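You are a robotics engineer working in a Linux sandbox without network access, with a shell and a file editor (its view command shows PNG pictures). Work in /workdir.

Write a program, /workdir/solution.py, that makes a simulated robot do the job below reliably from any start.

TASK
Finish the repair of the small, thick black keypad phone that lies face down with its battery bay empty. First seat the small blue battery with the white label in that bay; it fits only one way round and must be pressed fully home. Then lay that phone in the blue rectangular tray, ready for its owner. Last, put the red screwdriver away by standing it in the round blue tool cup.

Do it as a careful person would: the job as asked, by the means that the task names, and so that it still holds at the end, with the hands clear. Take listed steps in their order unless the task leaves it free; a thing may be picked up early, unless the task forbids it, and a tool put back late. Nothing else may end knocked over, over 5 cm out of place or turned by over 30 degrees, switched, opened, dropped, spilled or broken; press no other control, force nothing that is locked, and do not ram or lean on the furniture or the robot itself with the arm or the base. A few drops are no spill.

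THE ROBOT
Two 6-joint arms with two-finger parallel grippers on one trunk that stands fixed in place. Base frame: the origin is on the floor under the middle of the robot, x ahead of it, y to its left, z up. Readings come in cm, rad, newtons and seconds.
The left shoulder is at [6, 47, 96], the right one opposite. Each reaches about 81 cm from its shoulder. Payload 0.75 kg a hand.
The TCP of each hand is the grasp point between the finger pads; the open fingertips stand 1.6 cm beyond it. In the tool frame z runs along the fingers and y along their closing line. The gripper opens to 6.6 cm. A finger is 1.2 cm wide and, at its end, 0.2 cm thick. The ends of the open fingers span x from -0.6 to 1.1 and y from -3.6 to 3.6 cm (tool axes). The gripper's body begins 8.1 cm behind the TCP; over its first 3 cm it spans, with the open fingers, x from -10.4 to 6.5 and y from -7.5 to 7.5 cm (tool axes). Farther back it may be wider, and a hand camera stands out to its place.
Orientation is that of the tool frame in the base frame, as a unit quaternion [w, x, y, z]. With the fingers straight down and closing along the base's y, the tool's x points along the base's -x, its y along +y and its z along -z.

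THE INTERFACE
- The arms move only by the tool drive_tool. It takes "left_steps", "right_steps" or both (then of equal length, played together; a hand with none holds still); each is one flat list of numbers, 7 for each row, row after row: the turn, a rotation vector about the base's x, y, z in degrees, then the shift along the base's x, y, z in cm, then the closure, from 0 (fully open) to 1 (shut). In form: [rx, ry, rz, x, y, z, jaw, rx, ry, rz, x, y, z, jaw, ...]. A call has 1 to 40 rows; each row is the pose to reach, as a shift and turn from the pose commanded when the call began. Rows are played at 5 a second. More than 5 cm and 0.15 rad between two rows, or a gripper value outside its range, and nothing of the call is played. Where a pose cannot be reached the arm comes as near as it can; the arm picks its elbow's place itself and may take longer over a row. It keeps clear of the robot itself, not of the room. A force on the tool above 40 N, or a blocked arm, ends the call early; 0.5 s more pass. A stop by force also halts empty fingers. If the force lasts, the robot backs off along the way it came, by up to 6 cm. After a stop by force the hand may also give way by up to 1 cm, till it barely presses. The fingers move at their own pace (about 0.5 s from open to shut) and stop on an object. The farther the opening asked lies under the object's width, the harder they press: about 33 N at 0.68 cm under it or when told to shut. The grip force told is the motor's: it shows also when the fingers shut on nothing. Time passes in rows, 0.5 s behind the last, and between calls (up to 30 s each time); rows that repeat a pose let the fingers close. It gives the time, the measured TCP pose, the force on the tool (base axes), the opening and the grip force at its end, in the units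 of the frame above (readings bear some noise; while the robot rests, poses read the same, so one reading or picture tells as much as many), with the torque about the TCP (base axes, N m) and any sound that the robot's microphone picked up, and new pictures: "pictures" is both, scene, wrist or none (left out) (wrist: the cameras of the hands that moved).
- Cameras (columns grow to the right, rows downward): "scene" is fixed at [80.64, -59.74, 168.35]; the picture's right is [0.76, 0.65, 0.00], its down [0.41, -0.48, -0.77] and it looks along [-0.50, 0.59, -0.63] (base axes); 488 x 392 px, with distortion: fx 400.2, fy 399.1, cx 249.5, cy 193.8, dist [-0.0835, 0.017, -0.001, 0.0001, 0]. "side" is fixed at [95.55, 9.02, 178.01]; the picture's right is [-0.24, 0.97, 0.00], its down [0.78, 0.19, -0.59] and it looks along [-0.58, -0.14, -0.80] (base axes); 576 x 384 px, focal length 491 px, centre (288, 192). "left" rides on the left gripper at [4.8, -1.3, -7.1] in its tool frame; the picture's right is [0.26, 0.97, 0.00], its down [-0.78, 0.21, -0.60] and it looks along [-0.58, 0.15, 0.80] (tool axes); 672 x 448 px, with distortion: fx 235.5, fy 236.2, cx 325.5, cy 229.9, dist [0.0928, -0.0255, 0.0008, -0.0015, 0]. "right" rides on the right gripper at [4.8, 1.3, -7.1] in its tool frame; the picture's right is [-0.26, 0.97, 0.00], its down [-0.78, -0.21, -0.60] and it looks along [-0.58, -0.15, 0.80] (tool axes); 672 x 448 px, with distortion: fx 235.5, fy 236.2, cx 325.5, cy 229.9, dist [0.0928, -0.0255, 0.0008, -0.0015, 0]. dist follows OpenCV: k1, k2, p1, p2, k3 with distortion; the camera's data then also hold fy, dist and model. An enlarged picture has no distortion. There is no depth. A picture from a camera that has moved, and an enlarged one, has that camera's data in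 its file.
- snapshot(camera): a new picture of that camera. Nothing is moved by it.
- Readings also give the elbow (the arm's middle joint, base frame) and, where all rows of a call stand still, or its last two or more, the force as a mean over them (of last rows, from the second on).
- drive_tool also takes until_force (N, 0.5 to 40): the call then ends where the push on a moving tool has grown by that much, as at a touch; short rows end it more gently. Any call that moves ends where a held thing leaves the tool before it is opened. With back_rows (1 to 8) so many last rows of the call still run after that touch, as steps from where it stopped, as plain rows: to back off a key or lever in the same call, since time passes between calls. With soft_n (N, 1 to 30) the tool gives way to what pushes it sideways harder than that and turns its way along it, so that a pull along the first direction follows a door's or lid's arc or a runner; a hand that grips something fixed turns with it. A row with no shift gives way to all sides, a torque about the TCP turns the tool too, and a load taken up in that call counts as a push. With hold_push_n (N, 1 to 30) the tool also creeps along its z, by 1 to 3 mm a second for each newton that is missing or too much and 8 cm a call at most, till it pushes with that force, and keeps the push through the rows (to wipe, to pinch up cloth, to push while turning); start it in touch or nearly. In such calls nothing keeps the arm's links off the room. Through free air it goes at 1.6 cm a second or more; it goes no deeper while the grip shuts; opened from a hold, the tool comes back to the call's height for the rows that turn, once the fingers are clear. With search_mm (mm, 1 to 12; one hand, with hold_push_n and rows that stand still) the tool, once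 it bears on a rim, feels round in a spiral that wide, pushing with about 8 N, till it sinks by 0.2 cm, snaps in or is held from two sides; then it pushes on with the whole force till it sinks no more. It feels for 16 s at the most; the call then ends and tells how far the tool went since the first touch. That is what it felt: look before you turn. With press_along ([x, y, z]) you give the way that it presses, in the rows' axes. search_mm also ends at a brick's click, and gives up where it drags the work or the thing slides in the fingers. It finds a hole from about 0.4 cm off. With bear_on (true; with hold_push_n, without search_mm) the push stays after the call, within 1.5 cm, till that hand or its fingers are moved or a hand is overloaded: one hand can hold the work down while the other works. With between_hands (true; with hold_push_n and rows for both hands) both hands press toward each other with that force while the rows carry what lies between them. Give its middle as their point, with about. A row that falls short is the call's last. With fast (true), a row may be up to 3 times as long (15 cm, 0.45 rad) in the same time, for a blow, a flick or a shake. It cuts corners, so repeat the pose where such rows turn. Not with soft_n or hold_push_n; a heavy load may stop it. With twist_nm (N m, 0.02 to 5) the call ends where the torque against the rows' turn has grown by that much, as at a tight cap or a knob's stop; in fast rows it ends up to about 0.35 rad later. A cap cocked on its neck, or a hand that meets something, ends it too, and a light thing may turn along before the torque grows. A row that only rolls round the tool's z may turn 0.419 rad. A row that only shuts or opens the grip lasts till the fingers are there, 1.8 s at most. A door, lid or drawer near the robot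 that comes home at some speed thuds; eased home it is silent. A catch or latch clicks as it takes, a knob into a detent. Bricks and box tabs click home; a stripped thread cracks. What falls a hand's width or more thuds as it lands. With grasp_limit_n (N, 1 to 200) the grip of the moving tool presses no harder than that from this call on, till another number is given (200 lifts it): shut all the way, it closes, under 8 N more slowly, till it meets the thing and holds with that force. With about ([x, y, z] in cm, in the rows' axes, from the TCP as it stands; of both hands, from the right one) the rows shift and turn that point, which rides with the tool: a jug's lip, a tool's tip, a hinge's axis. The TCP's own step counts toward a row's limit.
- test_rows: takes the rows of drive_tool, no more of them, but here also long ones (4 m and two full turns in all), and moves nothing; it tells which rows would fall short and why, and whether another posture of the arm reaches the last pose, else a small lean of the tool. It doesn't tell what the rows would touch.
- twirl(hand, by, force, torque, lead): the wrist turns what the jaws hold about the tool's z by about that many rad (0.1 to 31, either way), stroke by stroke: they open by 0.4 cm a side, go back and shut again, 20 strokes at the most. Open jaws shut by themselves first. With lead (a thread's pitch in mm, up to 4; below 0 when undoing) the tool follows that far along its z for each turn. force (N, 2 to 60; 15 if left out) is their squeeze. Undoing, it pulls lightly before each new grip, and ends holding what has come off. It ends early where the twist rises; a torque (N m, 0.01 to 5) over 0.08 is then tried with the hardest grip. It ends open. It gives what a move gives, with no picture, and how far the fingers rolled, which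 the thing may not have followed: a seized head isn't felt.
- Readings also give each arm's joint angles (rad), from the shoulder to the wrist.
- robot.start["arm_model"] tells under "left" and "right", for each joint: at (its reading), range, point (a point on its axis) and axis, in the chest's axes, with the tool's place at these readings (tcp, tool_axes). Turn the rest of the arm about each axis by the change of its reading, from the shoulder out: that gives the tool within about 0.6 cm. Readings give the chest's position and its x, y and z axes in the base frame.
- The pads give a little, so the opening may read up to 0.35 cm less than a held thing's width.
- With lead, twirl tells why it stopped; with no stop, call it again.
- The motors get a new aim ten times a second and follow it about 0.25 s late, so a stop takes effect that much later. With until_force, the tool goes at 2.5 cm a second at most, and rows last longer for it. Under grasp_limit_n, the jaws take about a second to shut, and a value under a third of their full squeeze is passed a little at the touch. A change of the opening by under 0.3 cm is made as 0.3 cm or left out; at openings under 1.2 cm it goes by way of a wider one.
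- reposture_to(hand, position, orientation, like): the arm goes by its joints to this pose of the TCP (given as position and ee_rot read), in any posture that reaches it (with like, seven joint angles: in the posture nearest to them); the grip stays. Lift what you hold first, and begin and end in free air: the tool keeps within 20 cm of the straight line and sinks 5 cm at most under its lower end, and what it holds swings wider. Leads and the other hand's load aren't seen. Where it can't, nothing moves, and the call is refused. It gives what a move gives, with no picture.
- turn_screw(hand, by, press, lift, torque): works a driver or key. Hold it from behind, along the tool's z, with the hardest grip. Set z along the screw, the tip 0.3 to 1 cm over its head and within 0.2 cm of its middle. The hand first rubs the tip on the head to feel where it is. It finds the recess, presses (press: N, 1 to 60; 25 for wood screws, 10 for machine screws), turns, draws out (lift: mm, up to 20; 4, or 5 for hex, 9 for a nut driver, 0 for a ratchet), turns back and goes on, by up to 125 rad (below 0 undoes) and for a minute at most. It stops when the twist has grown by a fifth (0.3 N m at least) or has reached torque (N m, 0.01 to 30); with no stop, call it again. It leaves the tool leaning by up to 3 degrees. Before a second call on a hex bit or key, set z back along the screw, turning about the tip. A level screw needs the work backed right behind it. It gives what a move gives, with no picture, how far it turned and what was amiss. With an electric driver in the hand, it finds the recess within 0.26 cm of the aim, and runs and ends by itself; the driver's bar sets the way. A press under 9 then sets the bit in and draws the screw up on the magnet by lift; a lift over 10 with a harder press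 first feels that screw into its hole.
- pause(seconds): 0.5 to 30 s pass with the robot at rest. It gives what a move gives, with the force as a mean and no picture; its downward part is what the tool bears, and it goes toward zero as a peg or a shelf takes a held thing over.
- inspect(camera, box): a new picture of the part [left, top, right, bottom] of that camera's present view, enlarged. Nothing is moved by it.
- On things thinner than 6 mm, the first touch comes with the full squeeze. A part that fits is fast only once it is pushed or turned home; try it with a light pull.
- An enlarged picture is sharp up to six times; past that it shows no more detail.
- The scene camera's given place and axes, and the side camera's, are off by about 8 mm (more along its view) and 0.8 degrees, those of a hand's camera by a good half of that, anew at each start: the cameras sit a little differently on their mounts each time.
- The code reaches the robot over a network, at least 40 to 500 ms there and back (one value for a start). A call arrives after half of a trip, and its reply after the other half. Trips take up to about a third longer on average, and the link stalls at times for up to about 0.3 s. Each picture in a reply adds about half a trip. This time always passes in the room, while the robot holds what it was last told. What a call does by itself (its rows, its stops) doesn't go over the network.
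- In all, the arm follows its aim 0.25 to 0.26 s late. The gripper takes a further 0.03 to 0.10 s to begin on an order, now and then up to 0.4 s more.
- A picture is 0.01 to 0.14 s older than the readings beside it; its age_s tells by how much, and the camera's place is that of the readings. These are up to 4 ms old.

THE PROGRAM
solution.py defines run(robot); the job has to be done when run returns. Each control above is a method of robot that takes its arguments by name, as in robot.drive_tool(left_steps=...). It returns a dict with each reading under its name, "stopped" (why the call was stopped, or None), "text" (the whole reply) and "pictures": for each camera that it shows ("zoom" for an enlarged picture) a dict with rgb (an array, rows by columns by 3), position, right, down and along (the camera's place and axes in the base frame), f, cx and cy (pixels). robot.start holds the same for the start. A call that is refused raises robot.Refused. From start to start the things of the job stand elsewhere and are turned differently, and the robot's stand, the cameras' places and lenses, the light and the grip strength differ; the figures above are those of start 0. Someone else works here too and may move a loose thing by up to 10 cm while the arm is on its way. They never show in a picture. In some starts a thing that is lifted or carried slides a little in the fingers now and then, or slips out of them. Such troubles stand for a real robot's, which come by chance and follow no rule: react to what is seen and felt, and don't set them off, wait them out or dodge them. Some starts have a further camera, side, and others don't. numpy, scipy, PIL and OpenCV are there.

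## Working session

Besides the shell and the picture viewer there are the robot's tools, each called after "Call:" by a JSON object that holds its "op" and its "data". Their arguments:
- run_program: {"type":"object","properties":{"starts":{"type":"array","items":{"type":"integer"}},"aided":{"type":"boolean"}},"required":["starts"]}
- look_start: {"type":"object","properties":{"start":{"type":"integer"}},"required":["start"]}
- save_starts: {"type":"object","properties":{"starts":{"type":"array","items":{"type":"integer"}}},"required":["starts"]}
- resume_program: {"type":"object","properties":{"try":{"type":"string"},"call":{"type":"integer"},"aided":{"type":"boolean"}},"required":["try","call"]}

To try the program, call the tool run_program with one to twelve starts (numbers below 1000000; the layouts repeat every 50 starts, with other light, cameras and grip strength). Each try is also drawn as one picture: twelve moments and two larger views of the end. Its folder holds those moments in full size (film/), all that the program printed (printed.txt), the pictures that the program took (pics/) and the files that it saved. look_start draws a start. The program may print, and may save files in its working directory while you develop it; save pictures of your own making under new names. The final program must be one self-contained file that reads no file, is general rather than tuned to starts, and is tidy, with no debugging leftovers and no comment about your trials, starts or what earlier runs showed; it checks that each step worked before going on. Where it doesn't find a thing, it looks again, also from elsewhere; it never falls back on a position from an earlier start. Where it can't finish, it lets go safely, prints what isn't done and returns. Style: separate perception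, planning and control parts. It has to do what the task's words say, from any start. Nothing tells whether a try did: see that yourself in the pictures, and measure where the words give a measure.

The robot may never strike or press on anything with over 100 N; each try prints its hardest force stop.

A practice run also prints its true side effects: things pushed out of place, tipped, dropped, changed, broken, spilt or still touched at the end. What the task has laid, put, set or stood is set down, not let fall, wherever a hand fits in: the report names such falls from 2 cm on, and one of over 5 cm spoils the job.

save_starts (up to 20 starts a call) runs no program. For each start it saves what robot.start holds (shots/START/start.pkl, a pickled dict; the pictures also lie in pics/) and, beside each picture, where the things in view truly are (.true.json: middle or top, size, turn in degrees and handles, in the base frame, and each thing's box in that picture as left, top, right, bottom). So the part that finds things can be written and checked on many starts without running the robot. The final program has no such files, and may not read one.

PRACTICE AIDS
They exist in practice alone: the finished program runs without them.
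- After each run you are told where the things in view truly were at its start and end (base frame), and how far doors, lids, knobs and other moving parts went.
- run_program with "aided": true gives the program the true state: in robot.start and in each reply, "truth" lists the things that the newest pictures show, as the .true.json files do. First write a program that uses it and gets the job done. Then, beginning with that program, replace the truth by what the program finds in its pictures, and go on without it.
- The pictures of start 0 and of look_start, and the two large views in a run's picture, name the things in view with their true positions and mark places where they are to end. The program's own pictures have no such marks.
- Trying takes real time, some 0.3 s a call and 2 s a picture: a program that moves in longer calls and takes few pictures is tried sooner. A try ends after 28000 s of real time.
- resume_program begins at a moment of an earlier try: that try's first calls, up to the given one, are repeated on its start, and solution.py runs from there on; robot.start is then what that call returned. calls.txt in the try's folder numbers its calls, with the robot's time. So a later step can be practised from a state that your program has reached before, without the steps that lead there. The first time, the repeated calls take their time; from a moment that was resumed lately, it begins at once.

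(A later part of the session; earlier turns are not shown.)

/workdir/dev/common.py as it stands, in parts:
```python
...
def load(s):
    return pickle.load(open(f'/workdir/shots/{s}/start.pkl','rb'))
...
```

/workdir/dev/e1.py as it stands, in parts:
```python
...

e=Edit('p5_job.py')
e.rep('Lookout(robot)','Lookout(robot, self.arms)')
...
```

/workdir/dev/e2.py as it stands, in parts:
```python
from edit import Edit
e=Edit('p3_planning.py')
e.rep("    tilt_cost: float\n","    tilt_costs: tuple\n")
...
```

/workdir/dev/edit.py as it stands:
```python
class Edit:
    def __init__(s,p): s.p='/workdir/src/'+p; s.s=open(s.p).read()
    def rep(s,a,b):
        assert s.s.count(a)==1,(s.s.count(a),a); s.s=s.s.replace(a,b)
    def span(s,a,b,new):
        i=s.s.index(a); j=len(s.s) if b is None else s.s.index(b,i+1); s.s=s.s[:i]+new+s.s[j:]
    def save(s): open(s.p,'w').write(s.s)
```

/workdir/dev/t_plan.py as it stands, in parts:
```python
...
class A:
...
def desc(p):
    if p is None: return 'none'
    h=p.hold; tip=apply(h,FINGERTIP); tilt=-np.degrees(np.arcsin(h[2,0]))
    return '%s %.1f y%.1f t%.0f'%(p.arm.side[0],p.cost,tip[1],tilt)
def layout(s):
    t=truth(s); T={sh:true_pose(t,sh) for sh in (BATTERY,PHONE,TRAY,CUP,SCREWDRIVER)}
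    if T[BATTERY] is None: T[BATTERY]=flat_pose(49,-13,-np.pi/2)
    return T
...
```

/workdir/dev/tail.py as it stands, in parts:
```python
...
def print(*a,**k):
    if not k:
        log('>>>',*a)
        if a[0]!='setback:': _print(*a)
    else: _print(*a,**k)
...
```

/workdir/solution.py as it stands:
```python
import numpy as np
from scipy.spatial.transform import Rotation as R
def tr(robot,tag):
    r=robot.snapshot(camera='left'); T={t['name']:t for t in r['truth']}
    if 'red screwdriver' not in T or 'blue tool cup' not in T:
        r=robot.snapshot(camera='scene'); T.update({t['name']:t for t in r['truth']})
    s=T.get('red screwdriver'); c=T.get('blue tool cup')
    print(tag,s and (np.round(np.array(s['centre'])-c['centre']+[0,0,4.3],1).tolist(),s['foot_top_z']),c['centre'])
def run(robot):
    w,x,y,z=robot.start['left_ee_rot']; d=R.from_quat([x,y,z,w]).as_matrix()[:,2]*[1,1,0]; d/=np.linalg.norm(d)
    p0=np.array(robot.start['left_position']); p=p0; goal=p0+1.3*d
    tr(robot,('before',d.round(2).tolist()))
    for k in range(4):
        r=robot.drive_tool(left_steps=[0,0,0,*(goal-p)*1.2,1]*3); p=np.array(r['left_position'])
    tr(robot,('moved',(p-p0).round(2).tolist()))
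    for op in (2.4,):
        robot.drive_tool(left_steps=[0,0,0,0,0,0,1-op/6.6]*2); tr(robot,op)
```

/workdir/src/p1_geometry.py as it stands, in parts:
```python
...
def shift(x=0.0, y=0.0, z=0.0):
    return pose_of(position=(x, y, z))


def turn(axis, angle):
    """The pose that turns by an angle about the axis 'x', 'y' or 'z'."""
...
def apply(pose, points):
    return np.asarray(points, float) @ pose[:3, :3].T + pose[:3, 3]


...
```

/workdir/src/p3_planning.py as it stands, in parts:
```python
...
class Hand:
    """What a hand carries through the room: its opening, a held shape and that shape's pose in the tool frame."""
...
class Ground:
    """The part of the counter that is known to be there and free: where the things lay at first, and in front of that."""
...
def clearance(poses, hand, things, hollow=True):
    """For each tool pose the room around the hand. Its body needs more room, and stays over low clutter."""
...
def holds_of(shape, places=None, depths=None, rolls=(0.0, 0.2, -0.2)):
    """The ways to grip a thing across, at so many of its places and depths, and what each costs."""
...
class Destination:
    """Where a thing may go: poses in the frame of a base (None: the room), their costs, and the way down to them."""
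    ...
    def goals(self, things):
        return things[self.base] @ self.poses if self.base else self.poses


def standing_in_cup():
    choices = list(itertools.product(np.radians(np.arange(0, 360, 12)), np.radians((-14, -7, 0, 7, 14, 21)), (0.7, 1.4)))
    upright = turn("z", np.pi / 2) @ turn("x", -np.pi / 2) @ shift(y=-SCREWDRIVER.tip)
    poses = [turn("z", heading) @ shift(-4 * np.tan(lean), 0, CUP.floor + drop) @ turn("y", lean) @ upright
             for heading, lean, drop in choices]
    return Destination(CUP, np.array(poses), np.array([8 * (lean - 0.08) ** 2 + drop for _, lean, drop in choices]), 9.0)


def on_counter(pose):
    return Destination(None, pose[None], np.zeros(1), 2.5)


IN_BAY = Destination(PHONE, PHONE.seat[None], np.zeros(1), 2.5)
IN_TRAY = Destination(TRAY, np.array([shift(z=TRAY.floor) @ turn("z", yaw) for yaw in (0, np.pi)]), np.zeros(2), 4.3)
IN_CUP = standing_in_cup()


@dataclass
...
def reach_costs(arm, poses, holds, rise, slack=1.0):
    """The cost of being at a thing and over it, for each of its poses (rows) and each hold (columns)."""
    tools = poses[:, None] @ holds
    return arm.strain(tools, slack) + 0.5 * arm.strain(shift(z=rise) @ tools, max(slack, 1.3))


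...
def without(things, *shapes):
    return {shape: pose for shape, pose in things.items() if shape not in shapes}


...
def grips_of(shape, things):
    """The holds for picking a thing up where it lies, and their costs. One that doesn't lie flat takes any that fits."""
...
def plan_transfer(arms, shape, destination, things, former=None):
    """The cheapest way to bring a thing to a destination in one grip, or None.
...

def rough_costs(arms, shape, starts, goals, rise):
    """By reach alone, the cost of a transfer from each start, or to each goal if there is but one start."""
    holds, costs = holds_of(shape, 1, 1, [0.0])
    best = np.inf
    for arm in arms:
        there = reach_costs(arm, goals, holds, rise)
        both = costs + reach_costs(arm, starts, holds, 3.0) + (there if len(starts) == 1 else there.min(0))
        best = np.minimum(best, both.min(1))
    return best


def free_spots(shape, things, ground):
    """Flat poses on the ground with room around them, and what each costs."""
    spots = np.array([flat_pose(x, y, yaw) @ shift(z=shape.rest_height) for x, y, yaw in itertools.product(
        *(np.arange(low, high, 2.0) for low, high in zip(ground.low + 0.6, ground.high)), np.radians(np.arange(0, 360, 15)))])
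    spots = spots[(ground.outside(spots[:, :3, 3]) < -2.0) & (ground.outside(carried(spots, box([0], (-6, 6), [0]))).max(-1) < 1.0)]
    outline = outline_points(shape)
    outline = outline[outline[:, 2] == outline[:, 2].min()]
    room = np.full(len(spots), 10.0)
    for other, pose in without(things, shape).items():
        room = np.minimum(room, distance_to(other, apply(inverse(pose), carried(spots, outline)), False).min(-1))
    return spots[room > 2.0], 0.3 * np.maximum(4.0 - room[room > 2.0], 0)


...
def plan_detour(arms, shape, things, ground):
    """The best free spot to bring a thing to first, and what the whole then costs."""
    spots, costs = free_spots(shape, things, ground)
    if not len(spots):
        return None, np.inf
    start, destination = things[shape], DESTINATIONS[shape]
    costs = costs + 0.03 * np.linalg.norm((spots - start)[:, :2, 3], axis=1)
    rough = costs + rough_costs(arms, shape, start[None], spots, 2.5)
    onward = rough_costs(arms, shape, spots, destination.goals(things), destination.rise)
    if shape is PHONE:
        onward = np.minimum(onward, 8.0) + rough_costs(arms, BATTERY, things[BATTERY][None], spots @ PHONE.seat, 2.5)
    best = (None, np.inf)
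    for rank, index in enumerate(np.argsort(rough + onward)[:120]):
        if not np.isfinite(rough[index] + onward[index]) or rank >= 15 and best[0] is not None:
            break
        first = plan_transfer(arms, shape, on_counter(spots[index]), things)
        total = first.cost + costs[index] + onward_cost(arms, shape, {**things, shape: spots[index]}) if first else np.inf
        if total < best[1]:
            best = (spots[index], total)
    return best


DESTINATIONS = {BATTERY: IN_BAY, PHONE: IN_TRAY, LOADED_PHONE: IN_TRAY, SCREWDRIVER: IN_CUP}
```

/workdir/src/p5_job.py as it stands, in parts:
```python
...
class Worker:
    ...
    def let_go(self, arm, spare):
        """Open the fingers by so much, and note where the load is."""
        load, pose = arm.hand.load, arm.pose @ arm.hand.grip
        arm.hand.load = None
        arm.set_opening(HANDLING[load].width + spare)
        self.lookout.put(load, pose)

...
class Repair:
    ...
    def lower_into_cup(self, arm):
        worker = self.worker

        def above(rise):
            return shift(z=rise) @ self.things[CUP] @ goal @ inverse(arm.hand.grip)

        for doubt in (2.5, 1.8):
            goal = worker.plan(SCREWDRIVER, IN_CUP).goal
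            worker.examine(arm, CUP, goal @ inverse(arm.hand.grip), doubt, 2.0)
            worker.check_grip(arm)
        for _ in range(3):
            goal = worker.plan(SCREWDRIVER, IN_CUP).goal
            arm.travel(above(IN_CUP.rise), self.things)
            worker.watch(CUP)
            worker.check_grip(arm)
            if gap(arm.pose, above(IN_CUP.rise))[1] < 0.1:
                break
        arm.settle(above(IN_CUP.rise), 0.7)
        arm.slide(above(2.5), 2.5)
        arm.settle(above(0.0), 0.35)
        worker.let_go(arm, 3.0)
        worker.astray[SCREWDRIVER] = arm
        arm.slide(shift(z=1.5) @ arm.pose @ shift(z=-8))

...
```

```bash
cd /workdir/dev; cat > e.py <<'E'
from edit import Edit
e=Edit('p3_planning.py')
e.span('def standing_in_cup():','def on_counter(pose):','''def standing_in_cup():
    """On its tip and leaning a little toward a near part of the rim, so that the tip does not skid when it is let go."""
    choices = list(itertools.product(np.radians(np.arange(0, 360, 12)), np.radians((-14, -8, 8, 14, 20)), (0.5, 1.2)))
    upright = turn("z", np.pi / 2) @ turn("x", -np.pi / 2) @ shift(y=-SCREWDRIVER.tip)
    poses = [turn("z", heading) @ shift(1.8 * np.sign(lean) - 8 * np.tan(lean), 0, CUP.floor + drop) @ turn("y", lean) @ upright
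             for heading, lean, drop in choices]
    return Destination(CUP, np.array(poses), np.array([8 * abs(lean) + drop - 1.1 for _, lean, drop in choices]), 9.2)


''')
e.save()
e=Edit('p5_job.py')
e.rep("worker.let_go(arm, 3.0)","worker.let_go(arm, 1.8)")
e.save()
E
python3 e.py; cat > t_cam.py <<'E'
from t_plan import *
d=load(0); arms=[A(d,x) for x in ('left','right')]
for s in range(int(sys.argv[1]),int(sys.argv[2])):
    T=layout(s); ground=Ground(T); T=without(T,PHONE,BATTERY); out='%d '%s
    p=plan_transfer(arms,SCREWDRIVER,IN_CUP,T); out+=desc(p)
    if p is None or p.cost>4.5:
        spot,c=plan_detour(arms,SCREWDRIVER,T,ground); out+=' detour %.1f'%c
        if p is None or c+1<p.cost: T[SCREWDRIVER]=spot; p=plan_transfer(arms,SCREWDRIVER,IN_CUP,T); out+=' -> '+desc(p)
    if p:
        ax=-p.goal[:3,1]; tool=T[CUP]@p.goal@p.hold; away=np.sign(ax[:2]@(p.goal@p.hold)[:2,2])
        out+=' lean %.0f tipz %.1f room %.2f'%(away*np.degrees(np.arccos(ax[2])),apply(p.goal,[0,5.15,0])[2],clearance(tool,Hand(1.4),{CUP:T[CUP]}))
    print(out,flush=True)
E
(python3 t_cam.py 0 25 > a.txt &  python3 t_cam.py 25 50 > b.txt; wait); cat a.txt b.txt
```

```text
0 l 1.7 y-3.8 t-12 lean 8 tipz 0.9 room 1.16
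1 r 4.8 y-4.4 t-6 detour 2.5 -> r 1.9 y-4.4 t-18 lean -8 tipz 0.9 room 1.21
2 r 5.6 y-4.4 t-23 detour 2.3 -> l 1.4 y-3.8 t-18 lean 8 tipz 0.9 room 1.45
3 l 1.4 y-3.8 t-18 lean 8 tipz 0.9 room 1.45
4 l 8.7 y-4.4 t12 detour inf lean 14 tipz 1.6 room 0.32
5 l 2.0 y-4.4 t-18 lean -8 tipz 0.9 room 1.21
6 l 4.5 y-2.8 t-12 lean 8 tipz 1.6 room 0.87
7 l 2.9 y-4.4 t-30 lean 8 tipz 0.9 room 1.95
8 l 1.7 y-3.8 t-12 lean 8 tipz 0.9 room 1.16
9 l 8.2 y-4.4 t12 detour 7.0 -> l 3.3 y-4.4 t0 lean 8 tipz 1.6 room 1.14
10 l 1.8 y-3.8 t-18 lean 8 tipz 0.9 room 1.45
11 none detour 2.2 -> l 1.4 y-3.8 t-18 lean 8 tipz 0.9 room 1.45
12 none detour 3.8 -> l 1.6 y-3.8 t-12 lean 8 tipz 0.9 room 1.16
13 l 3.6 y-4.4 t0 lean 8 tipz 1.6 room 1.14
14 l 1.8 y-3.8 t-12 lean 8 tipz 0.9 room 1.16
15 l 5.2 y-4.4 t0 detour 2.8 -> l 1.7 y-3.8 t-12 lean 8 tipz 0.9 room 1.16
16 l 2.2 y-3.8 t-12 lean 8 tipz 0.9 room 1.16
17 l 4.2 y-4.4 t6 lean 14 tipz 1.6 room 0.92
18 l 1.8 y-3.8 t-12 lean 8 tipz 0.9 room 1.16
19 l 2.2 y-3.8 t-12 lean 8 tipz 0.9 room 1.16
20 l 1.9 y-3.8 t-12 lean 8 tipz 0.9 room 1.16
21 l 4.6 y-4.4 t-18 detour 4.0 lean -8 tipz 0.9 room 1.19
22 none detour 3.6 -> l 2.0 y-4.4 t-18 lean -8 tipz 0.9 room 1.21
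23 l 1.4 y-3.8 t-18 lean 8 tipz 0.9 room 1.45
24 r 2.9 y-4.4 t-18 lean -8 tipz 0.9 room 1.21
25 l 2.5 y-4.4 t-30 lean -8 tipz 0.9 room 1.53
26 l 1.6 y-3.8 t-12 lean 8 tipz 0.9 room 1.16
27 l 2.9 y-4.4 t0 lean 8 tipz 1.6 room 1.14
28 l 2.0 y-4.4 t-6 lean 8 tipz 0.9 room 1.17
29 l 2.0 y-3.8 t-12 lean 8 tipz 0.9 room 1.16
30 l 3.8 y-3.8 t-12 lean 8 tipz 0.9 room 1.16
31 l 5.8 y-2.8 t-24 detour 5.8 lean -8 tipz 1.6 room 0.52
32 l 2.0 y-3.8 t-18 lean 8 tipz 0.9 room 1.45
33 r 6.7 y-4.4 t0 detour 3.6 -> r 2.6 y-4.4 t-12 lean -8 tipz 0.9 room 1.01
34 l 1.9 y-3.8 t-12 lean 8 tipz 0.9 room 1.16
35 r 7.1 y-4.4 t-18 detour 3.2 -> l 1.5 y-3.8 t-18 lean 8 tipz 0.9 room 1.45
36 l 4.3 y-4.4 t6 lean 8 tipz 1.6 room 0.48
37 none detour 5.0 -> l 1.9 y-4.4 t-24 lean -8 tipz 0.9 room 1.39
38 none detour 2.2 -> l 1.5 y-3.8 t-18 lean 8 tipz 0.9 room 1.45
39 l 1.7 y-3.8 t-12 lean 8 tipz 0.9 room 1.16
40 l 6.3 y-4.4 t0 detour 5.0 -> l 2.2 y-4.4 t-18 lean -8 tipz 0.9 room 1.21
41 l 3.8 y-4.4 t6 lean 14 tipz 1.6 room 0.92
42 none detour 3.3 -> r 1.6 y-3.8 t-12 lean 8 tipz 0.9 room 1.16
43 l 2.0 y-4.4 t-18 lean -8 tipz 0.9 room 1.21
44 l 2.7 y-4.4 t-6 lean 8 tipz 0.9 room 1.17
45 r 3.3 y-4.4 t-30 lean -8 tipz 0.9 room 1.53
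46 l 1.5 y-3.8 t-18 lean 8 tipz 0.9 room 1.45
47 l 3.7 y-3.8 t0 lean 8 tipz 1.6 room 0.60
48 l 1.9 y-3.8 t-24 lean 8 tipz 0.9 room 1.55
49 r 1.6 y-3.8 t-12 lean 8 tipz 0.9 room 1.16
```

```bash
cd /workdir/dev; cat > e.py <<'E'
from edit import Edit
e=Edit('p3_planning.py')
e.span('def rough_costs(','def free_spots(','''def costs_to(arms, shape, things, goals):
    """The rough cost of bringing a thing from where it lies to each of many poses."""
    holds, grip_costs = grips_of(shape, things)
    best = np.inf
    for arm in arms:
        costs = grip_costs + reach_costs(arm, things[shape][None], holds, 3.0)[0]
        few = np.argsort(costs)[:50]
        best = np.minimum(best, (costs[few] + reach_costs(arm, goals, holds[few], 2.5)).min(1, initial=np.inf))
    return best


def costs_from(arms, shape, things, starts):
    """The rough cost of bringing a thing from each of many poses to its destination."""
    destination, (holds, costs) = DESTINATIONS[shape], holds_of(shape, 1, 1, [0.0])
    return np.min([costs + reach_costs(arm, starts, holds, 3.0) + reach_costs(arm, destination.goals(things), holds, destination.rise).min(0)
                   for arm in arms], axis=(0, 2))


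''')
e.span('    start, destination = things[shape], DESTINATIONS[shape]','    best = (None, np.inf)','''    costs = costs + 0.03 * np.linalg.norm((spots - things[shape])[:, :2, 3], axis=1)
    onward = costs_from(arms, shape, things, spots)
    if shape is PHONE:
        onward = np.minimum(onward, 8.0) + costs_to(arms, BATTERY, things, spots @ PHONE.seat)
    rough = costs + costs_to(arms, shape, things, spots) + onward
''')
e.rep('np.argsort(rough + onward)[:120]','np.argsort(rough)[:120]')
e.rep('np.isfinite(rough[index] + onward[index])','np.isfinite(rough[index])')
e.rep('''

DESTINATIONS = {BATTERY: IN_BAY, PHONE: IN_TRAY, LOADED_PHONE: IN_TRAY, SCREWDRIVER: IN_CUP}
''','')
e.rep('''IN_CUP = standing_in_cup()
''','''IN_CUP = standing_in_cup()
DESTINATIONS = {BATTERY: IN_BAY, PHONE: IN_TRAY, LOADED_PHONE: IN_TRAY, SCREWDRIVER: IN_CUP}
''')
e.save()
E
(cd /workdir/dev; python3 t_plan.py 0 25 > a0.txt &  python3 t_plan.py 25 50 > b0.txt; wait); python3 e.py; tail -c 300 ../src/p3_planning.py; (python3 t_plan.py 0 25 > a.txt &  python3 t_plan.py 25 50 > b.txt; wait); cat a0.txt b0.txt > o.txt; cat a.txt b.txt > n.txt; python3 - <<'E'
import re
for o,n in zip(open('/workdir/dev/o.txt'),open('/workdir/dev/n.txt')):
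    f=lambda l:re.findall(r'direct (\S+) detour (\S+)',l)
    print(o.split(':')[0],f(o),f(n),n.split()[-1])
E
```

```text
         break
        first = plan_transfer(arms, shape, on_counter(spots[index]), things)
        total = first.cost + costs[index] + onward_cost(arms, shape, {**things, shape: spots[index]}) if first else np.inf
        if total < best[1]:
            best = (spots[index], total)
    return best
0 [('2.7', '2.9'), ('1.7', '2.1')] [('2.7', '2.9'), ('1.7', '2.1')] 9s
1 [('7.7', '5.4'), ('4.8', '2.5')] [('7.7', '5.4'), ('4.8', '2.5')] 9s
2 [('8.3', '2.8'), ('5.6', '2.3')] [('8.3', '2.8'), ('5.6', '2.3')] 9s
3 [('2.9', '2.8'), ('1.4', '1.7')] [('2.9', '2.8'), ('1.4', '1.7')] 10s
4 [('8.3', '2.6'), ('8.7', 'inf')] [('8.3', '2.6'), ('8.7', '5.0')] 9s
5 [('4.2', '2.6'), ('2.0', '2.4')] [('4.2', '2.6'), ('2.0', '2.4')] 9s
6 [('9.2', '5.5'), ('4.5', '3.5')] [('9.2', '5.5'), ('4.5', '3.5')] 9s
7 [('4.3', '2.8'), ('2.9', '4.3')] [('4.3', '2.8'), ('2.9', '4.3')] 7s
8 [('2.7', '2.7'), ('1.7', '2.2')] [('2.7', '2.7'), ('1.7', '2.2')] 8s
9 [('8.6', '3.3'), ('8.2', '7.0')] [('8.6', '3.3'), ('8.2', '5.0')] 8s
10 [('10.2', '3.2'), ('1.8', '2.4')] [('10.2', '3.2'), ('1.8', '2.3')] 9s
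11 [('3.4', '3.2'), ('inf', '2.2')] [('3.4', '3.2'), ('inf', '2.2')] 9s
12 [('8.3', '3.4'), ('inf', '3.8')] [('8.3', '3.4'), ('inf', '3.8')] 9s
13 [('inf', '3.6'), ('3.6', '3.3')] [('inf', '3.6'), ('3.6', '3.3')] 9s
14 [('8.7', '3.1'), ('1.8', '2.4')] [('8.7', '3.1'), ('1.8', '2.4')] 9s
15 [('2.7', '2.5'), ('5.2', '2.8')] [('2.7', '2.5'), ('5.2', '2.8')] 9s
16 [('8.4', '2.8'), ('2.2', '2.6')] [('8.4', '2.8'), ('2.2', '2.6')] 9s
17 [('inf', '4.4'), ('4.2', '2.1')] [('inf', '4.4'), ('4.2', '2.1')] 9s
18 [('5.4', '3.3'), ('1.8', '2.2')] [('5.4', '3.3'), ('1.8', '2.2')] 9s
19 [('5.4', '2.7'), ('2.2', '2.8')] [('5.4', '2.7'), ('2.2', '2.8')] 9s
20 [('4.4', '4.0'), ('1.9', '1.8')] [('4.4', '4.0'), ('1.9', '1.8')] 10s
21 [('7.9', '3.3'), ('4.6', '4.0')] [('7.9', '3.3'), ('4.6', '4.0')] 9s
22 [('9.3', '3.9'), ('inf', '3.6')] [('9.3', '3.9'), ('inf', '3.6')] 9s
23 [('3.1', '2.9'), ('1.4', '1.9')] [('3.1', '2.9'), ('1.4', '1.9')] 8s
24 [('6.8', '4.7'), ('2.9', '1.9')] [('6.8', '4.7'), ('2.9', '1.9')] 10s
25 [('8.5', '3.1'), ('2.5', '3.8')] [('8.5', '3.1'), ('2.5', '3.8')] 9s
26 [('8.3', '3.8'), ('1.6', '1.9')] [('8.3', '3.8'), ('1.6', '1.9')] 9s
27 [('inf', '3.7'), ('2.9', '2.1')] [('inf', '3.7'), ('2.9', '2.1')] 9s
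28 [('2.4', '2.7'), ('2.0', '2.0')] [('2.4', '2.7'), ('2.0', '1.9')] 10s
29 [('inf', '2.9'), ('2.0', '2.3')] [('inf', '2.9'), ('2.0', '2.3')] 9s
30 [('8.3', '2.8'), ('3.8', '4.3')] [('8.3', '2.8'), ('3.8', '4.3')] 9s
31 [('inf', '3.1'), ('5.8', '5.8')] [('inf', '3.1'), ('5.8', '5.5')] 8s
32 [('8.6', '3.4'), ('2.0', '2.4')] [('8.6', '3.4'), ('2.0', '2.4')] 9s
33 [('8.3', '3.4'), ('6.7', '3.6')] [('8.3', '3.4'), ('6.7', '3.6')] 9s
34 [('8.9', '3.5'), ('1.9', '2.1')] [('8.9', '3.5'), ('1.9', '2.1')] 9s
35 [('8.3', '3.0'), ('7.1', '3.2')] [('8.3', '3.0'), ('7.1', '3.2')] 9s
36 [('12.0', '7.2'), ('4.3', '2.3')] [('12.0', '7.2'), ('4.3', '2.3')] 9s
37 [('5.1', '2.9'), ('inf', '5.0')] [('5.1', '2.9'), ('inf', '5.0')] 9s
38 [('3.7', '2.9'), ('inf', '2.2')] [('3.7', '2.9'), ('inf', '2.2')] 9s
39 [('5.7', '3.8'), ('1.7', '2.1')] [('5.7', '3.8'), ('1.7', '2.1')] 9s
40 [('inf', '4.5'), ('6.3', '5.0')] [('inf', '4.5'), ('6.3', '5.0')] 9s
41 [('5.8', '2.9'), ('3.8', '2.3')] [('5.8', '2.9'), ('3.8', '2.3')] 9s
42 [('9.9', '3.9'), ('inf', '3.3')] [('9.9', '3.9'), ('inf', '3.3')] 9s
43 [('6.3', '3.6'), ('2.0', '2.3')] [('6.3', '3.6'), ('2.0', '2.3')] 9s
44 [('5.1', '3.2'), ('2.7', '2.1')] [('5.1', '3.2'), ('2.7', '2.1')] 8s
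45 [('5.9', '2.7'), ('3.3', '4.6')] [('5.9', '2.7'), ('3.3', '4.1')] 8s
46 [('6.2', '2.6'), ('1.5', '1.8')] [('6.2', '2.6'), ('1.5', '1.8')] 9s
47 [('inf', '8.5'), ('3.7', '2.4')] [('inf', '8.5'), ('3.7', '2.4')] 9s
48 [('8.6', '3.0'), ('1.9', '2.5')] [('8.6', '3.0'), ('1.9', '2.5')] 8s
49 [('9.0', '6.5'), ('1.6', '1.8')] [('9.0', '6.5'), ('1.6', '1.8')] 10s
```

```bash
cd /workdir; ls; ls dev src; cat dev/build.sh; wc -l src/*.py; cat dev/tail.py
```

```text
__pycache__
dev
pics
runs
shots
solution.py
src
start0
dev:
a.txt
a0.txt
b.txt
b0.txt
bak
base0.py
bat_cal.pkl
build.sh
cal_bat.py
cal_cup.py
cal_fing.py
cal_ph.py
cal_phone.py
cal_phone2.py
calib.py
coarse.pkl
common.py
e.py
e1.py
e2.py
edit.py
exp1.py
kin.py
layouts.py
lg.sh
lib.py
m.png
m1.png
mont.py
motion0.py
n.txt
noside.py
o.txt
phone_cal.pkl
phone_cal2.pkl
plot.py
rep.py
sv.py
t1.py
t2.py
t3.py
t4.py
t5.py
t6.py
t_cam.py
t_coarse.py
t_cup.py
t_held.py
t_held2.py
t_lean.py
t_mask.py
t_one.py
t_plan.py
t_ray.py
t_sag.py
t_sd.py
t_sd2.py
t_views.py
t_vp.py
tail.py
tail0.py
vis.py

src:
p1_geometry.py
p2_perception.py
p3_planning.py
p4_control.py
p5_job.py
#!/bin/sh
# usage: build.sh [extra dev files]
cd /workdir; cat src/p*.py "$@" > solution.py; python -m py_compile solution.py
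   95 src/p1_geometry.py
  651 src/p2_perception.py
  478 src/p3_planning.py
  369 src/p4_control.py
  464 src/p5_job.py
 2057 total


import pickle, time, sys, traceback
np.set_printoptions(suppress=True,precision=2,linewidth=170)
LOG=open('log.txt','w'); CLK=[0.0,0]; TRUTH={}
def log(*a): print('%3d %6.1f'%(CLK[1],CLK[0]),*a,file=LOG,flush=True)
NAMES={'battery':'blue battery','phone':'keypad phone','phone with its battery':'keypad phone','tray':'blue parts tray','cup':'blue tool cup','screwdriver':'red screwdriver'}
def P6(p): return np.r_[p[:3,3],np.degrees(rotation_vector(p))]
def terr(shape,p):
    t=TRUTH.get(NAMES[shape.name])
    if not t: return ''
    return 'TRUE err (%.1f %.1f %.1f) foot %.1f'%(p[0,3]-t['centre'][0],p[1,3]-t['centre'][1],(np.degrees(yaw_of(p))-t['yaw']+180)%360-180,t['foot_top_z'][0])
COUNT=[0]
def keep(view,items,tag):
    COUNT[0]+=1; n='v%03d_%s'%(COUNT[0],tag)
    pickle.dump((cv2.imencode('.png',np.uint8(view.rgb))[1],{k:(v if k!='hidden' else cv2.imencode('.png',v)[1]) for k,v in view.__dict__.items() if k not in('rgb','_images')},[(type(s).__name__,p) for s,p in items],dict(TRUTH)),open(n+'.pkl','wb'))
    return n
class Spy:
    def __init__(s,robot): s.robot=robot; s.start=robot.start; s.Refused=robot.Refused; TRUTH.update({t['name']:t for t in robot.start.get('truth',[])})
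    def __getattr__(s,n):
        def f(**kw):
            CLK[1]+=1
            r=getattr(s.robot,n)(**kw); CLK[0]=r.get('clock',CLK[0])
            TRUTH.update({t['name']:t for t in r.get('truth',[])})
            if r.get('stopped'): log('STOPPED',r['stopped'])
            if 'heard:' in r['text']: log('HEARD',r['text'].partition('heard:')[2].split('\n')[0])
            for side in ('left','right'):
                f=r.get(side+'_wrist_force')
                if f is not None and side+'_steps' in kw and abs(f[2])>11: log('FORCE',side,f)
            return r
        return f
def wrap(owner,name,after):
    f=globals()[name] if owner is None else getattr(owner,name)
    def g(*a,**k):
        r=f(*a,**k); after(r,*a,**k); return r
    if owner is None: globals()[name]=g
    else: setattr(owner,name,g)
def _rec(r,shape,view,guess,doubt):
    n=keep(view,[(shape,r.pose if r else guess),(shape,guess)],type(shape).__name__[:6]+('' if r else '_FAIL'))
    log(n,'doubt',doubt,*(('sup %.2f seen %.2f'%(r.support,r.seen),'delta',P6(inverse(guess)@r.pose),terr(shape,r.pose)) if r else ()))
wrap(None,'recognise',_rec)
def _held(r,shape,view,guess,pivot):
    n=keep(view,[(shape,r.pose if r else guess),(shape,guess)],'held'+('' if r else '_FAIL'))
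    log(n,*(('sup %.2f seen %.2f'%(r.support,r.seen),'delta',P6(inverse(guess)@r.pose)) if r else ()))
wrap(None,'recognise_held',_held)
wrap(None,'find_fingers',lambda r,v:log('fingers %.2f'%r.support,P6(r.pose)))
wrap(None,'red_in_cup',lambda r,v,c:log(keep(v,[(CUP,c)],'red'),'red',r))
wrap(None,'viewpoint',lambda r,arm,shown,work,*a:log('  viewpoint',[s.name[:7] for s in shown],None if r is None else (r-work)[:3,3]))
wrap(None,'plan_detour',lambda r,*a:log('detour',None if r[0] is None else P6(r[0]),r[1]))
wrap(Lookout,'accept',lambda r,l,arm,*a:log('  lean',arm.side,np.degrees(Rotation.from_matrix(arm.lean).as_rotvec()),'dz %.2f'%arm.offset[2]))
wrap(Arm,'settle',lambda r,arm,t,*a:log('  settle',(arm.pose-t)[:3,3],'%.1f'%np.degrees(gap(arm.pose,t)[1]),'h %.2f'%height_of(arm.pose,arm.hand)))
wrap(Arm,'travel',lambda r,arm,t,*a:log('  travel',arm.side,t[:3,3],'err',(arm.pose-t)[:3,3],'%.1f'%np.degrees(gap(arm.pose,t)[1]),'q',arm.kinematics.joints(arm.reading)))
wrap(Arm,'set_opening',lambda r,arm,o:log('  GRIP',arm.hand.opening) if o==0 else None)
wrap(Arm,'press',lambda r,arm,f,*a:log('PRESS',f,arm.snap_heard,'h %.2f'%height_of(arm.pose,arm.hand)))
wrap(Arm,'slide',lambda r,arm,t,*a:log('    slide',(arm.pose-t)[:3,3],'%.1f'%np.degrees(gap(arm.pose,t)[1])))
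wrap(None,'in_bay',lambda r,o:log('BAY',r,P6(o)))
wrap(None,'in_tray',lambda r,t:log('TRAY',r,P6(inverse(t[TRAY])@t[LOADED_PHONE])))
wrap(Lookout,'was_moved',lambda r,l,s:log('  watch',[s.name] if r else []))
wrap(None,'plan_drag',lambda r,arm,tool,shape,things,g:log('DRAG',shape.name,r,P6(things[shape]),'tilt %.0f'%np.degrees(tilt_of(things[shape]))))
wrap(Worker,'let_go',lambda r,*a:log('LET GO'))
wrap(Worker,'plan',lambda r,w,shape,*a:log('PLAN',shape.name,r.arm.side,'cost %.1f'%r.cost,'y %.1f tilt %.0f roll %.0f'%(apply(r.hold,FINGERTIP)[1],-np.degrees(np.arcsin(r.hold[2,0])),np.degrees(np.arcsin(r.hold[2,1]))),'cam %+d'%np.sign(r.hold[1,0]),'goal tilt %.0f'%np.degrees(np.arccos(-(r.goal@r.hold)[2,2]))))
_print=print
def print(*a,**k):
    if not k:
        log('>>>',*a)
        if a[0]!='setback:': _print(*a)
    else: _print(*a,**k)
_run=run
def run(robot):
    try: _run(Spy(robot))
    except Exception: log(traceback.format_exc()); raise
```

```bash
cd /workdir; cat src/p1_geometry.py; sed -n 1,330p src/p2_perception.py
```

```text
"""Seat the battery in the keypad phone, lay the phone in the tray, stand the screwdriver in the cup.

Lengths are in cm, angles in rad, poses are 4 x 4 matrices. The parts of the program:
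geometry, perception (shapes fitted to pictures), planning (kinematics, clearance,
grasps), control (the arms) and the job itself.
"""
import itertools
from dataclasses import dataclass

import cv2
import numpy as np
from scipy import fft, ndimage
from scipy.spatial import ConvexHull
from scipy.spatial.transform import Rotation

COUNTER_Z = 90.0
COUNTER_FRONT = 29.0


# ---------------------------------------------------------------- geometry

def pose_of(rotation=np.eye(3), position=(0, 0, 0)):
    pose = np.eye(4)
    pose[:3, :3] = rotation
    pose[:3, 3] = position
    return pose


def shift(x=0.0, y=0.0, z=0.0):
    return pose_of(position=(x, y, z))


def turn(axis, angle):
    """The pose that turns by an angle about the axis 'x', 'y' or 'z'."""
    i, j = {"x": (1, 2), "y": (2, 0), "z": (0, 1)}[axis]
    pose = np.eye(4)
    pose[i, i] = pose[j, j] = np.cos(angle)
    pose[j, i] = np.sin(angle)
    pose[i, j] = -np.sin(angle)
    return pose


def flat_pose(x, y, yaw=0.0):
    """The pose of a thing that lies flat on the counter."""
    return shift(x, y, COUNTER_Z) @ turn("z", yaw)


def inverse(pose):
    return pose_of(pose[:3, :3].T, -pose[:3, :3].T @ pose[:3, 3])


def apply(pose, points):
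    return np.asarray(points, float) @ pose[:3, :3].T + pose[:3, 3]


def rotation_vector(pose):
    return Rotation.from_matrix(pose[:3, :3]).as_rotvec()


def rotation_by(vector):
    return Rotation.from_rotvec(vector).as_matrix()


def yaw_of(pose):
    return np.arctan2(pose[1, 0], pose[0, 0])


def tilt_of(pose):
    return np.arccos(np.clip(pose[2, 2], -1, 1))


def gap(a, b):
    """The distance and the angle between two poses."""
    return np.linalg.norm(a[:3, 3] - b[:3, 3]), np.linalg.norm(rotation_vector(inverse(a) @ b))


def apart(a, b):
    """The distance between two poses as seen from above."""
    return np.linalg.norm((a - b)[:2, 3])


def turned(a, b):
    """The angle between two poses as seen from above."""
    return (yaw_of(a) - yaw_of(b) + np.pi) % (2 * np.pi) - np.pi


def blend(a, b, share):
    rotation = a[:3, :3] @ rotation_by(share * rotation_vector(inverse(a) @ b))
    return pose_of(rotation, (1 - share) * a[:3, 3] + share * b[:3, 3])


def unit(vectors):
    return vectors / (np.linalg.norm(vectors, axis=-1, keepdims=True) + 1e-12)


# ---------------------------------------------------------------- perception: pictures

class View:
    """A picture with its camera. `hidden` marks the pixels that something near covers."""

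    def __init__(self, picture, correction=np.eye(4)):
        self.rgb = np.asarray(picture["rgb"], np.float32)
        self.size = np.array(self.rgb.shape[1::-1])
        self.focal = np.array([picture["f"], picture.get("fy", picture["f"])])
        self.centre = np.array([picture["cx"], picture["cy"]]) - 0.5
        self.distortion = np.array(picture.get("dist", np.zeros(5)), float)
        axes = np.column_stack([picture["right"], picture["down"], picture["along"]])
        self.pose = correction @ pose_of(Rotation.from_matrix(axes).as_matrix(), picture["position"])
        self.hidden = np.zeros(self.rgb.shape[:2], np.uint8)
        self._images = {}

    @property
    def eye(self):
        return self.pose[:3, 3]

    def project(self, points):
        local = apply(inverse(self.pose), points)
        plane = np.clip(local[..., :2] / np.maximum(local[..., 2:], 1e-3), -20, 20)
        x, y = plane[..., 0], plane[..., 1]
        k1, k2, p1, p2, k3 = self.distortion
        square = np.minimum(x * x + y * y, 3.0)
        gain = 1 + square * (k1 + square * (k2 + square * k3))
        bent = np.stack([x * gain + 2 * p1 * x * y + p2 * (square + 2 * x * x),
                         y * gain + 2 * p2 * x * y + p1 * (square + 2 * y * y)], -1)
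        return bent * self.focal + self.centre

    def shows(self, pixels, border=3):
        inside = np.all((pixels >= border) & (pixels <= self.size - 1 - border), axis=-1)
        index = np.clip(np.round(pixels), 0, self.size - 1).astype(int)
        return inside & (self.hidden[index[..., 1], index[..., 0]] == 0)

    def hide(self, points, margin=0.15):
        """Mark what lies behind the convex hull of these points as hidden."""
        points = points[apply(inverse(self.pose), points)[:, 2] > 0.5]
        if len(points) > 2:
            hull = cv2.convexHull(np.round(self.project(points)).astype(np.int32))
            cv2.fillPoly(self.hidden, [hull], 1)
            cv2.polylines(self.hidden, [hull], True, 1, int(2 * margin * self.scale(points)) + 1)

    def scale(self, points):
        """Pixels to the cm at these points."""
        return self.focal[0] / max(np.median(apply(inverse(self.pose), points)[..., 2]), 2.0)

    def image(self, channel, blur):
        """The picture's brightness, redness or blueness, blurred by so many pixels."""
        blur = round(2 * blur) / 2
        if (channel, blur) not in self._images:
            weights = {"light": (0.4, 0.45, 0.15), "red": (1, -1.7, 0.7), "blue": (-1, 0, 1)}[channel]
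            plain = self.rgb @ np.float32(weights)
            self._images[channel, blur] = cv2.GaussianBlur(plain, (0, 0), blur) if blur else plain
        return self._images[channel, blur]

    def sample(self, channel, pixels, blur):
        pixels = pixels.astype(np.float32)
        return cv2.remap(self.image(channel, blur), pixels[..., 0], pixels[..., 1], cv2.INTER_LINEAR,
                         borderMode=cv2.BORDER_REPLICATE)

    def level(self, channel, pixels, blur):
        """A channel on a scale that depends little on the exposure."""
        light = self.sample("light", pixels, blur)
        if channel == "light":
            return np.log(np.maximum(light, 0) + 15)
        return np.clip(self.sample(channel, pixels, blur) / (light + 15), 0, 1)


# ---------------------------------------------------------------- perception: shapes

def line(a, b, polarity, spacing=0.3):
    """Edge samples, a row each: point, direction, polarity (1: higher on the left, 0: either)."""
    a, b = np.array(a, float), np.array(b, float)
    count = max(1, int(round(np.linalg.norm(b - a) / spacing)))
    points = a + np.outer((np.arange(count) + 0.5) / count, b - a)
    return np.column_stack([points, np.tile(unit(b - a), (count, 1)), np.full(count, polarity)])


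def chain(corners, polarity, spacing=0.3):
    return np.vstack([line(a, b, polarity, spacing) for a, b in zip(corners, np.roll(corners, -1, 0))])


def ring(x, y, z, radius, count):
    angles = np.arange(count) * 2 * np.pi / count
    return np.column_stack([x + radius * np.cos(angles), y + radius * np.sin(angles), np.full(count, z)])


def box(xs, ys, zs):
    return np.array(list(itertools.product(xs, ys, zs)), float)


def silhouette(corners, eye, spacing):
    """The outline of a convex body that stands out from its background."""
    along = unit(corners.mean(0) - eye)
    right = unit(np.cross(along, (0.3, 0.9, 0.31)))
    rays = corners - eye
    flat = np.column_stack([rays @ right, rays @ np.cross(right, along)]) / np.maximum(rays @ along, 0.1)[:, None]
    return chain(corners[cv2.convexHull(np.float32(flat * 1000), returnPoints=False)[:, 0]], 1, spacing)


def within(x, y, half_width, low, high, radius=0.0):
    """Which points lie in a rectangle with rounded corners."""
    dx = np.maximum(np.abs(x) - half_width + radius, 0)
    dy = np.maximum(np.abs(y - (low + high) / 2) - (high - low) / 2 + radius, 0)
    return np.hypot(dx, dy) <= radius


class Shape:
    """What a thing looks like. Its origin is under its middle, z is up and y runs along it.

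    `paint` gives the look from above for the coarse search (NaN: unknown), in the planes `layers`;
    `edges` gives the edges seen from a point, for the fine fit.
    """
    channel = "light"
    rest_height = 0.0
    may_lean = True
    rounding = 0.0
    wall = np.inf
    yaws = np.radians(np.arange(0, 360, 8))
    grain = 0.2
    contrast = 0.15
    proposals = 5
    least_match = 0.45
    least_support = 0.6
    least_seen = 0.2
    search_widths = (0.5, 0.3, 0.2, 0.12, 0.06, 0.04)

    def coloured_right(self, view, pose):
        return True


class Battery(Shape):
    """The contacts are at +y, beside the blue part of the label."""
    name = "battery"
    corners = box((-1.95, 1.95), (-3.2, 3.2), (0, 0.5))
    layers = (0.5,)
    top = 0.5
    least_support = 0.75

    def paint(self, x, y):
        white = within(x, y, 1.78, -2.93, 0.5) | (y > 2.76)
        print_ = within(x + 0.97, y, 0.6, -1.0, 0.2) | within(x, y, 1.2, -2.4, -1.85)
        return np.where(within(x, y, 1.95, -3.2, 3.2), white - 0.45 * print_, np.nan)

    def edges(self, eye):
        z = self.top
        edges = [line((-1.6, -2.93, z), (1.6, -2.93, z), 1), line((1.78, -2.7, z), (1.78, 0.3, z), 1),
                 line((1.6, 0.505, z), (-1.6, 0.505, z), 1), line((-1.78, 0.3, z), (-1.78, -2.7, z), 1),
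                 line((-1.8, 2.757, z), (1.8, 2.757, z), 1, 0.2)]
        for x in (0.6, 1.004, 1.408):
            edges += [line((x - 0.138, 2.95, z), (x - 0.138, 3.13, z), 1), line((x + 0.138, 2.95, z), (x + 0.138, 3.13, z), -1)]
        return np.vstack(edges)

    def coloured_right(self, view, pose):
        def blueness(ys):
            pixels = view.project(apply(pose, box(np.linspace(-1.7, 1.7, 8), ys, [self.top])))
            seen = view.shows(pixels, 0)
            return np.median(view.level("blue", pixels[None], 0.5)[0][seen]) if seen.any() else np.nan
        return not blueness((0.7, 1.5, 2.1)) - blueness((-1.3, -1.5, -2.7)) < 0.1


class Phone(Shape):
    """The camera hump with its silver plate is at +y; the bay's pins stand against the hump."""
    name = "phone"
    corners = box((-2.6, 2.6), (-6.1, 6.1), (0, 1.42))
    layers = (1.5,)
    rim, floor, hump = 1.41, 0.91, 1.56
    bay_half_width, bay_foot = 2.15, -4.94
    seat = shift(0, -1.48, 0.87)
    plate = np.array([(-1.5, 2.59), (1.5, 2.59), (1.6, 4.7), (0.4, 5.3), (-1.6, 5.0)])
    lens = (0.7, 4.19)
    rounding = 1.0
    contrast = 0.1
    proposals = 20
    least_support = 0.7

    def paint(self, x, y):
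        following = np.roll(self.plate, -1, 0)
        on_plate = np.all([(b[0] - a[0]) * (y - a[1]) >= (b[1] - a[1]) * (x - a[0]) for a, b in zip(self.plate, following)], 0)
        bright = on_plate & (np.hypot(x - self.lens[0], y - self.lens[1]) > 0.32)
        bay = within(x, y, self.bay_half_width, self.bay_foot, 1.9)
        return np.where(within(x, y, 2.55, -6.05, 6.05, 1.0) & ~bay, bright, np.nan)

    def body_edges(self, eye):
        z = self.hump
        edges = [line((-1.25, 2.59, z), (1.25, 2.59, z), 1, 0.2), line((1.51, 2.8, z), (1.595, 4.5, z), 1, 0.2),
                 line((1.4, 4.8, z), (0.55, 5.22, z), 1, 0.2), line((0.2, 5.27, z), (-1.3, 5.04, z), 1, 0.2),
                 line((-1.58, 4.7, z), (-1.5, 2.8, z), 1, 0.2), chain(ring(*self.lens, z + 0.035, 0.325, 10), -1)]
        for side in (-1, 1):
            if side * eye[0] < 2.6:
                edges.append(line((side * 2.6, -4.8, self.rim), (side * 2.6, 4.8, self.rim), 0, 0.5))
            if side * eye[1] < 6.1:
                y, top = (6.0, z) if side * (6.1 - eye[1]) > 0.67 * eye[2] > 0 else (side * 6.1, self.rim)
                edges.append(line((-1.5, y, top), (1.5, y, top), 0, 0.5))
        return edges

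    def edges(self, eye):
        edges = self.body_edges(eye)
        for side in (-1, 1):
            x = side * self.bay_half_width
            if self.bay_half_width - side * eye[0] > 0.15 * eye[2]:
                edges += [line((x, -4.6, self.rim), (x, 1.5, self.rim), -side, 0.5), line((x, -4.6, self.floor), (x, 1.2, self.floor), side, 0.7)]
        if eye[1] - self.bay_foot > 0.15 * eye[2]:
            edges += [line((-1.8, self.bay_foot, self.rim), (1.8, self.bay_foot, self.rim), -1, 0.5),
                      line((-1.6, self.bay_foot, self.floor), (1.6, self.bay_foot, self.floor), 1, 0.7)]
        return np.vstack(edges)

    def coloured_right(self, view, pose):
        pixels = view.project(apply(pose, box((-1.2, 0.0, 1.2), (2.2, 3.2, 5.0), [self.hump])))[None]
        return np.median(view.level("red", pixels, 0.5) + view.level("blue", pixels, 0.5)) < 0.35


class PhoneBack(Phone):
    """The phone without its bay, for when something may lie on that."""

    def edges(self, eye):
        return np.vstack(self.body_edges(eye))


class LoadedPhone(Phone):
    """The phone with the battery in its bay. The battery has play along the bay, so only its lengthwise edges count."""
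    name = "phone with its battery"

    def edges(self, eye):
        battery = BATTERY.edges(eye)
        battery[:, :3] = apply(self.seat, battery[:, :3])
        return np.vstack(self.body_edges(eye) + [battery[(battery[:, 4] != 0) & (battery[:, 1] < 0)]])


class Tray(Shape):
    name = "tray"
    corners = np.vstack([ring(*centre, 0.5, 12) for centre in box((-4.5, 4.5), (-6.5, 6.5), (0, 3.5))])
    rounding = 0.5
    layers = (0.0, 3.5)
    channel = "blue"
    yaws = np.radians(np.arange(0, 180, 10))
    grain = 0.5
    search_widths = (1.5, 1.0, 0.5, 0.3, 0.15, 0.1)
    floor = wall = 0.25
    may_lean = False
    least_match, least_support = 0.4, 0.65

    def paint(self, x, y):
        return np.where(within(x, y, 7.5, -9.5, 9.5) & ~within(x, y, 3.0, -5.5, 5.5), within(x, y, 5.0, -7.0, 7.0), np.nan)

    def edges(self, eye):
        return silhouette(self.corners, eye, 0.6)

    def coloured_right(self, view, pose):
        return filled(self, view, pose, chain(box((-4.5, 4.5), (-6.5, 6.5), [3.2])[[0, 1, 3, 2]], 0, 1.5)[:, :3], 0.4)


class Cup(Shape):
    name = "cup"
    radius = rounding = 3.81
    height, floor, wall = 8.5, 0.4, 0.4
    corners = np.vstack([ring(0, 0, 0, 3.61, 40), ring(0, 0, height, radius, 40)])
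    layers = (0.0, 4.25, 8.5)
    channel = "blue"
    yaws = (0.0,)
    grain = 0.4
    contrast = 0.06
    may_lean = False
    least_match, least_support, least_seen = 0.35, 0.7, 0.58
    search_widths = (1.5, 1.0, 0.5, 0.3, 0.2, 0.15)

    def paint(self, x, y):
        return np.where(np.hypot(x, y) < 6.0, np.hypot(x, y) < self.radius, np.nan)

    def edges(self, eye):
        return silhouette(self.corners, eye, 0.6)

    def coloured_right(self, view, pose):
        return filled(self, view, pose, np.vstack([ring(0, 0, z, 2.6, 8) for z in (1, 4, 7.5)]), 0.2)


class Screwdriver(Shape):
    """The origin is on its axis. From the tip at +y: steel, a red hexagon with silver rings, a knurl, a wider cap."""
    name = "screwdriver"
    tip = 5.15
    corners = box((-0.6, 0.6), (-6.35, tip), (-0.5, 0.6))
    rest_height = 0.5
    layers = (0.0,)
    channel = "red"
    yaws = np.radians(np.arange(0, 360, 6))
    rings = -1.78 + 0.7 * np.arange(5)
    cap = np.vstack([ring(0, 0, y, r, 12)[:, [0, 2, 1]] for y, r in ((-5.15, 0.35), (-5.7, 0.63), (-6.35, 0.63))])
    least_support = 0.67
    search_widths = (0.6, 0.4, 0.25, 0.15, 0.12)

    def paint(self, x, y):
        red = within(x, y, 0.5, -5.2, 2.1) | within(x, y, 0.7, -6.35, -5.4)
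        return np.where(within(x, y, 1.8, -7.6, 4.5), red, np.nan)

    def edges(self, eye):
        up = unit(eye * (1, 0, 1))
        right = np.cross((0, 1, 0), up)

        def side(y0, y1, offset, spacing):
            return line(offset * right + (0, y0, 0), offset * right + (0, y1, 0), np.sign(offset), spacing)

        def across(y, polarity, spacing):
            return line(0.44 * up + 0.24 * right + (0, y, 0), 0.44 * up - 0.24 * right + (0, y, 0), polarity, spacing)

        cap = silhouette(self.cap, eye, 0.2)
        edges = [across(2.11, 1, 0.06), cap[cap[:, 1] < -5.5]]
        for sign in (-1, 1):
            edges.append(side(-4.3, -2.1, sign * 0.44, 0.25))
            edges += [side(y + 0.15, y + 0.55, sign * 0.49, 0.2) for y in self.rings] + [side(1.7, 2.0, sign * 0.49, 0.15)]
            edges += [across(y - sign * 0.055, sign, 0.24) for y in self.rings]
        return np.vstack(edges)

    def coloured_right(self, view, pose):
        red = box([0], (*np.arange(-6.2, -5.5, 0.15), -4, -3.5, -3, -2.5, *(self.rings + 0.35)), [0])
        return filled(self, view, pose, red, 0.3) and not filled(self, view, pose, box([0], (3.0, 3.3, 3.6), [0]), 0.3)


def filled(shape, view, pose, points, least):
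    """Whether most of these points of a shape show its colour."""
    pixels = view.project(apply(pose, points))
    levels = view.level(shape.channel, pixels[None], 0.5)[0][view.shows(pixels, 0)]
    return len(levels) > 0 and np.mean(levels > least) > 0.7


class Fingers(Shape):
    """The outline of the fully open fingers in the tool frame; it tells how the hand's camera sits."""
    contrast = 0.08
    search_widths = (0.5, 0.3, 0.15, 0.08)
```

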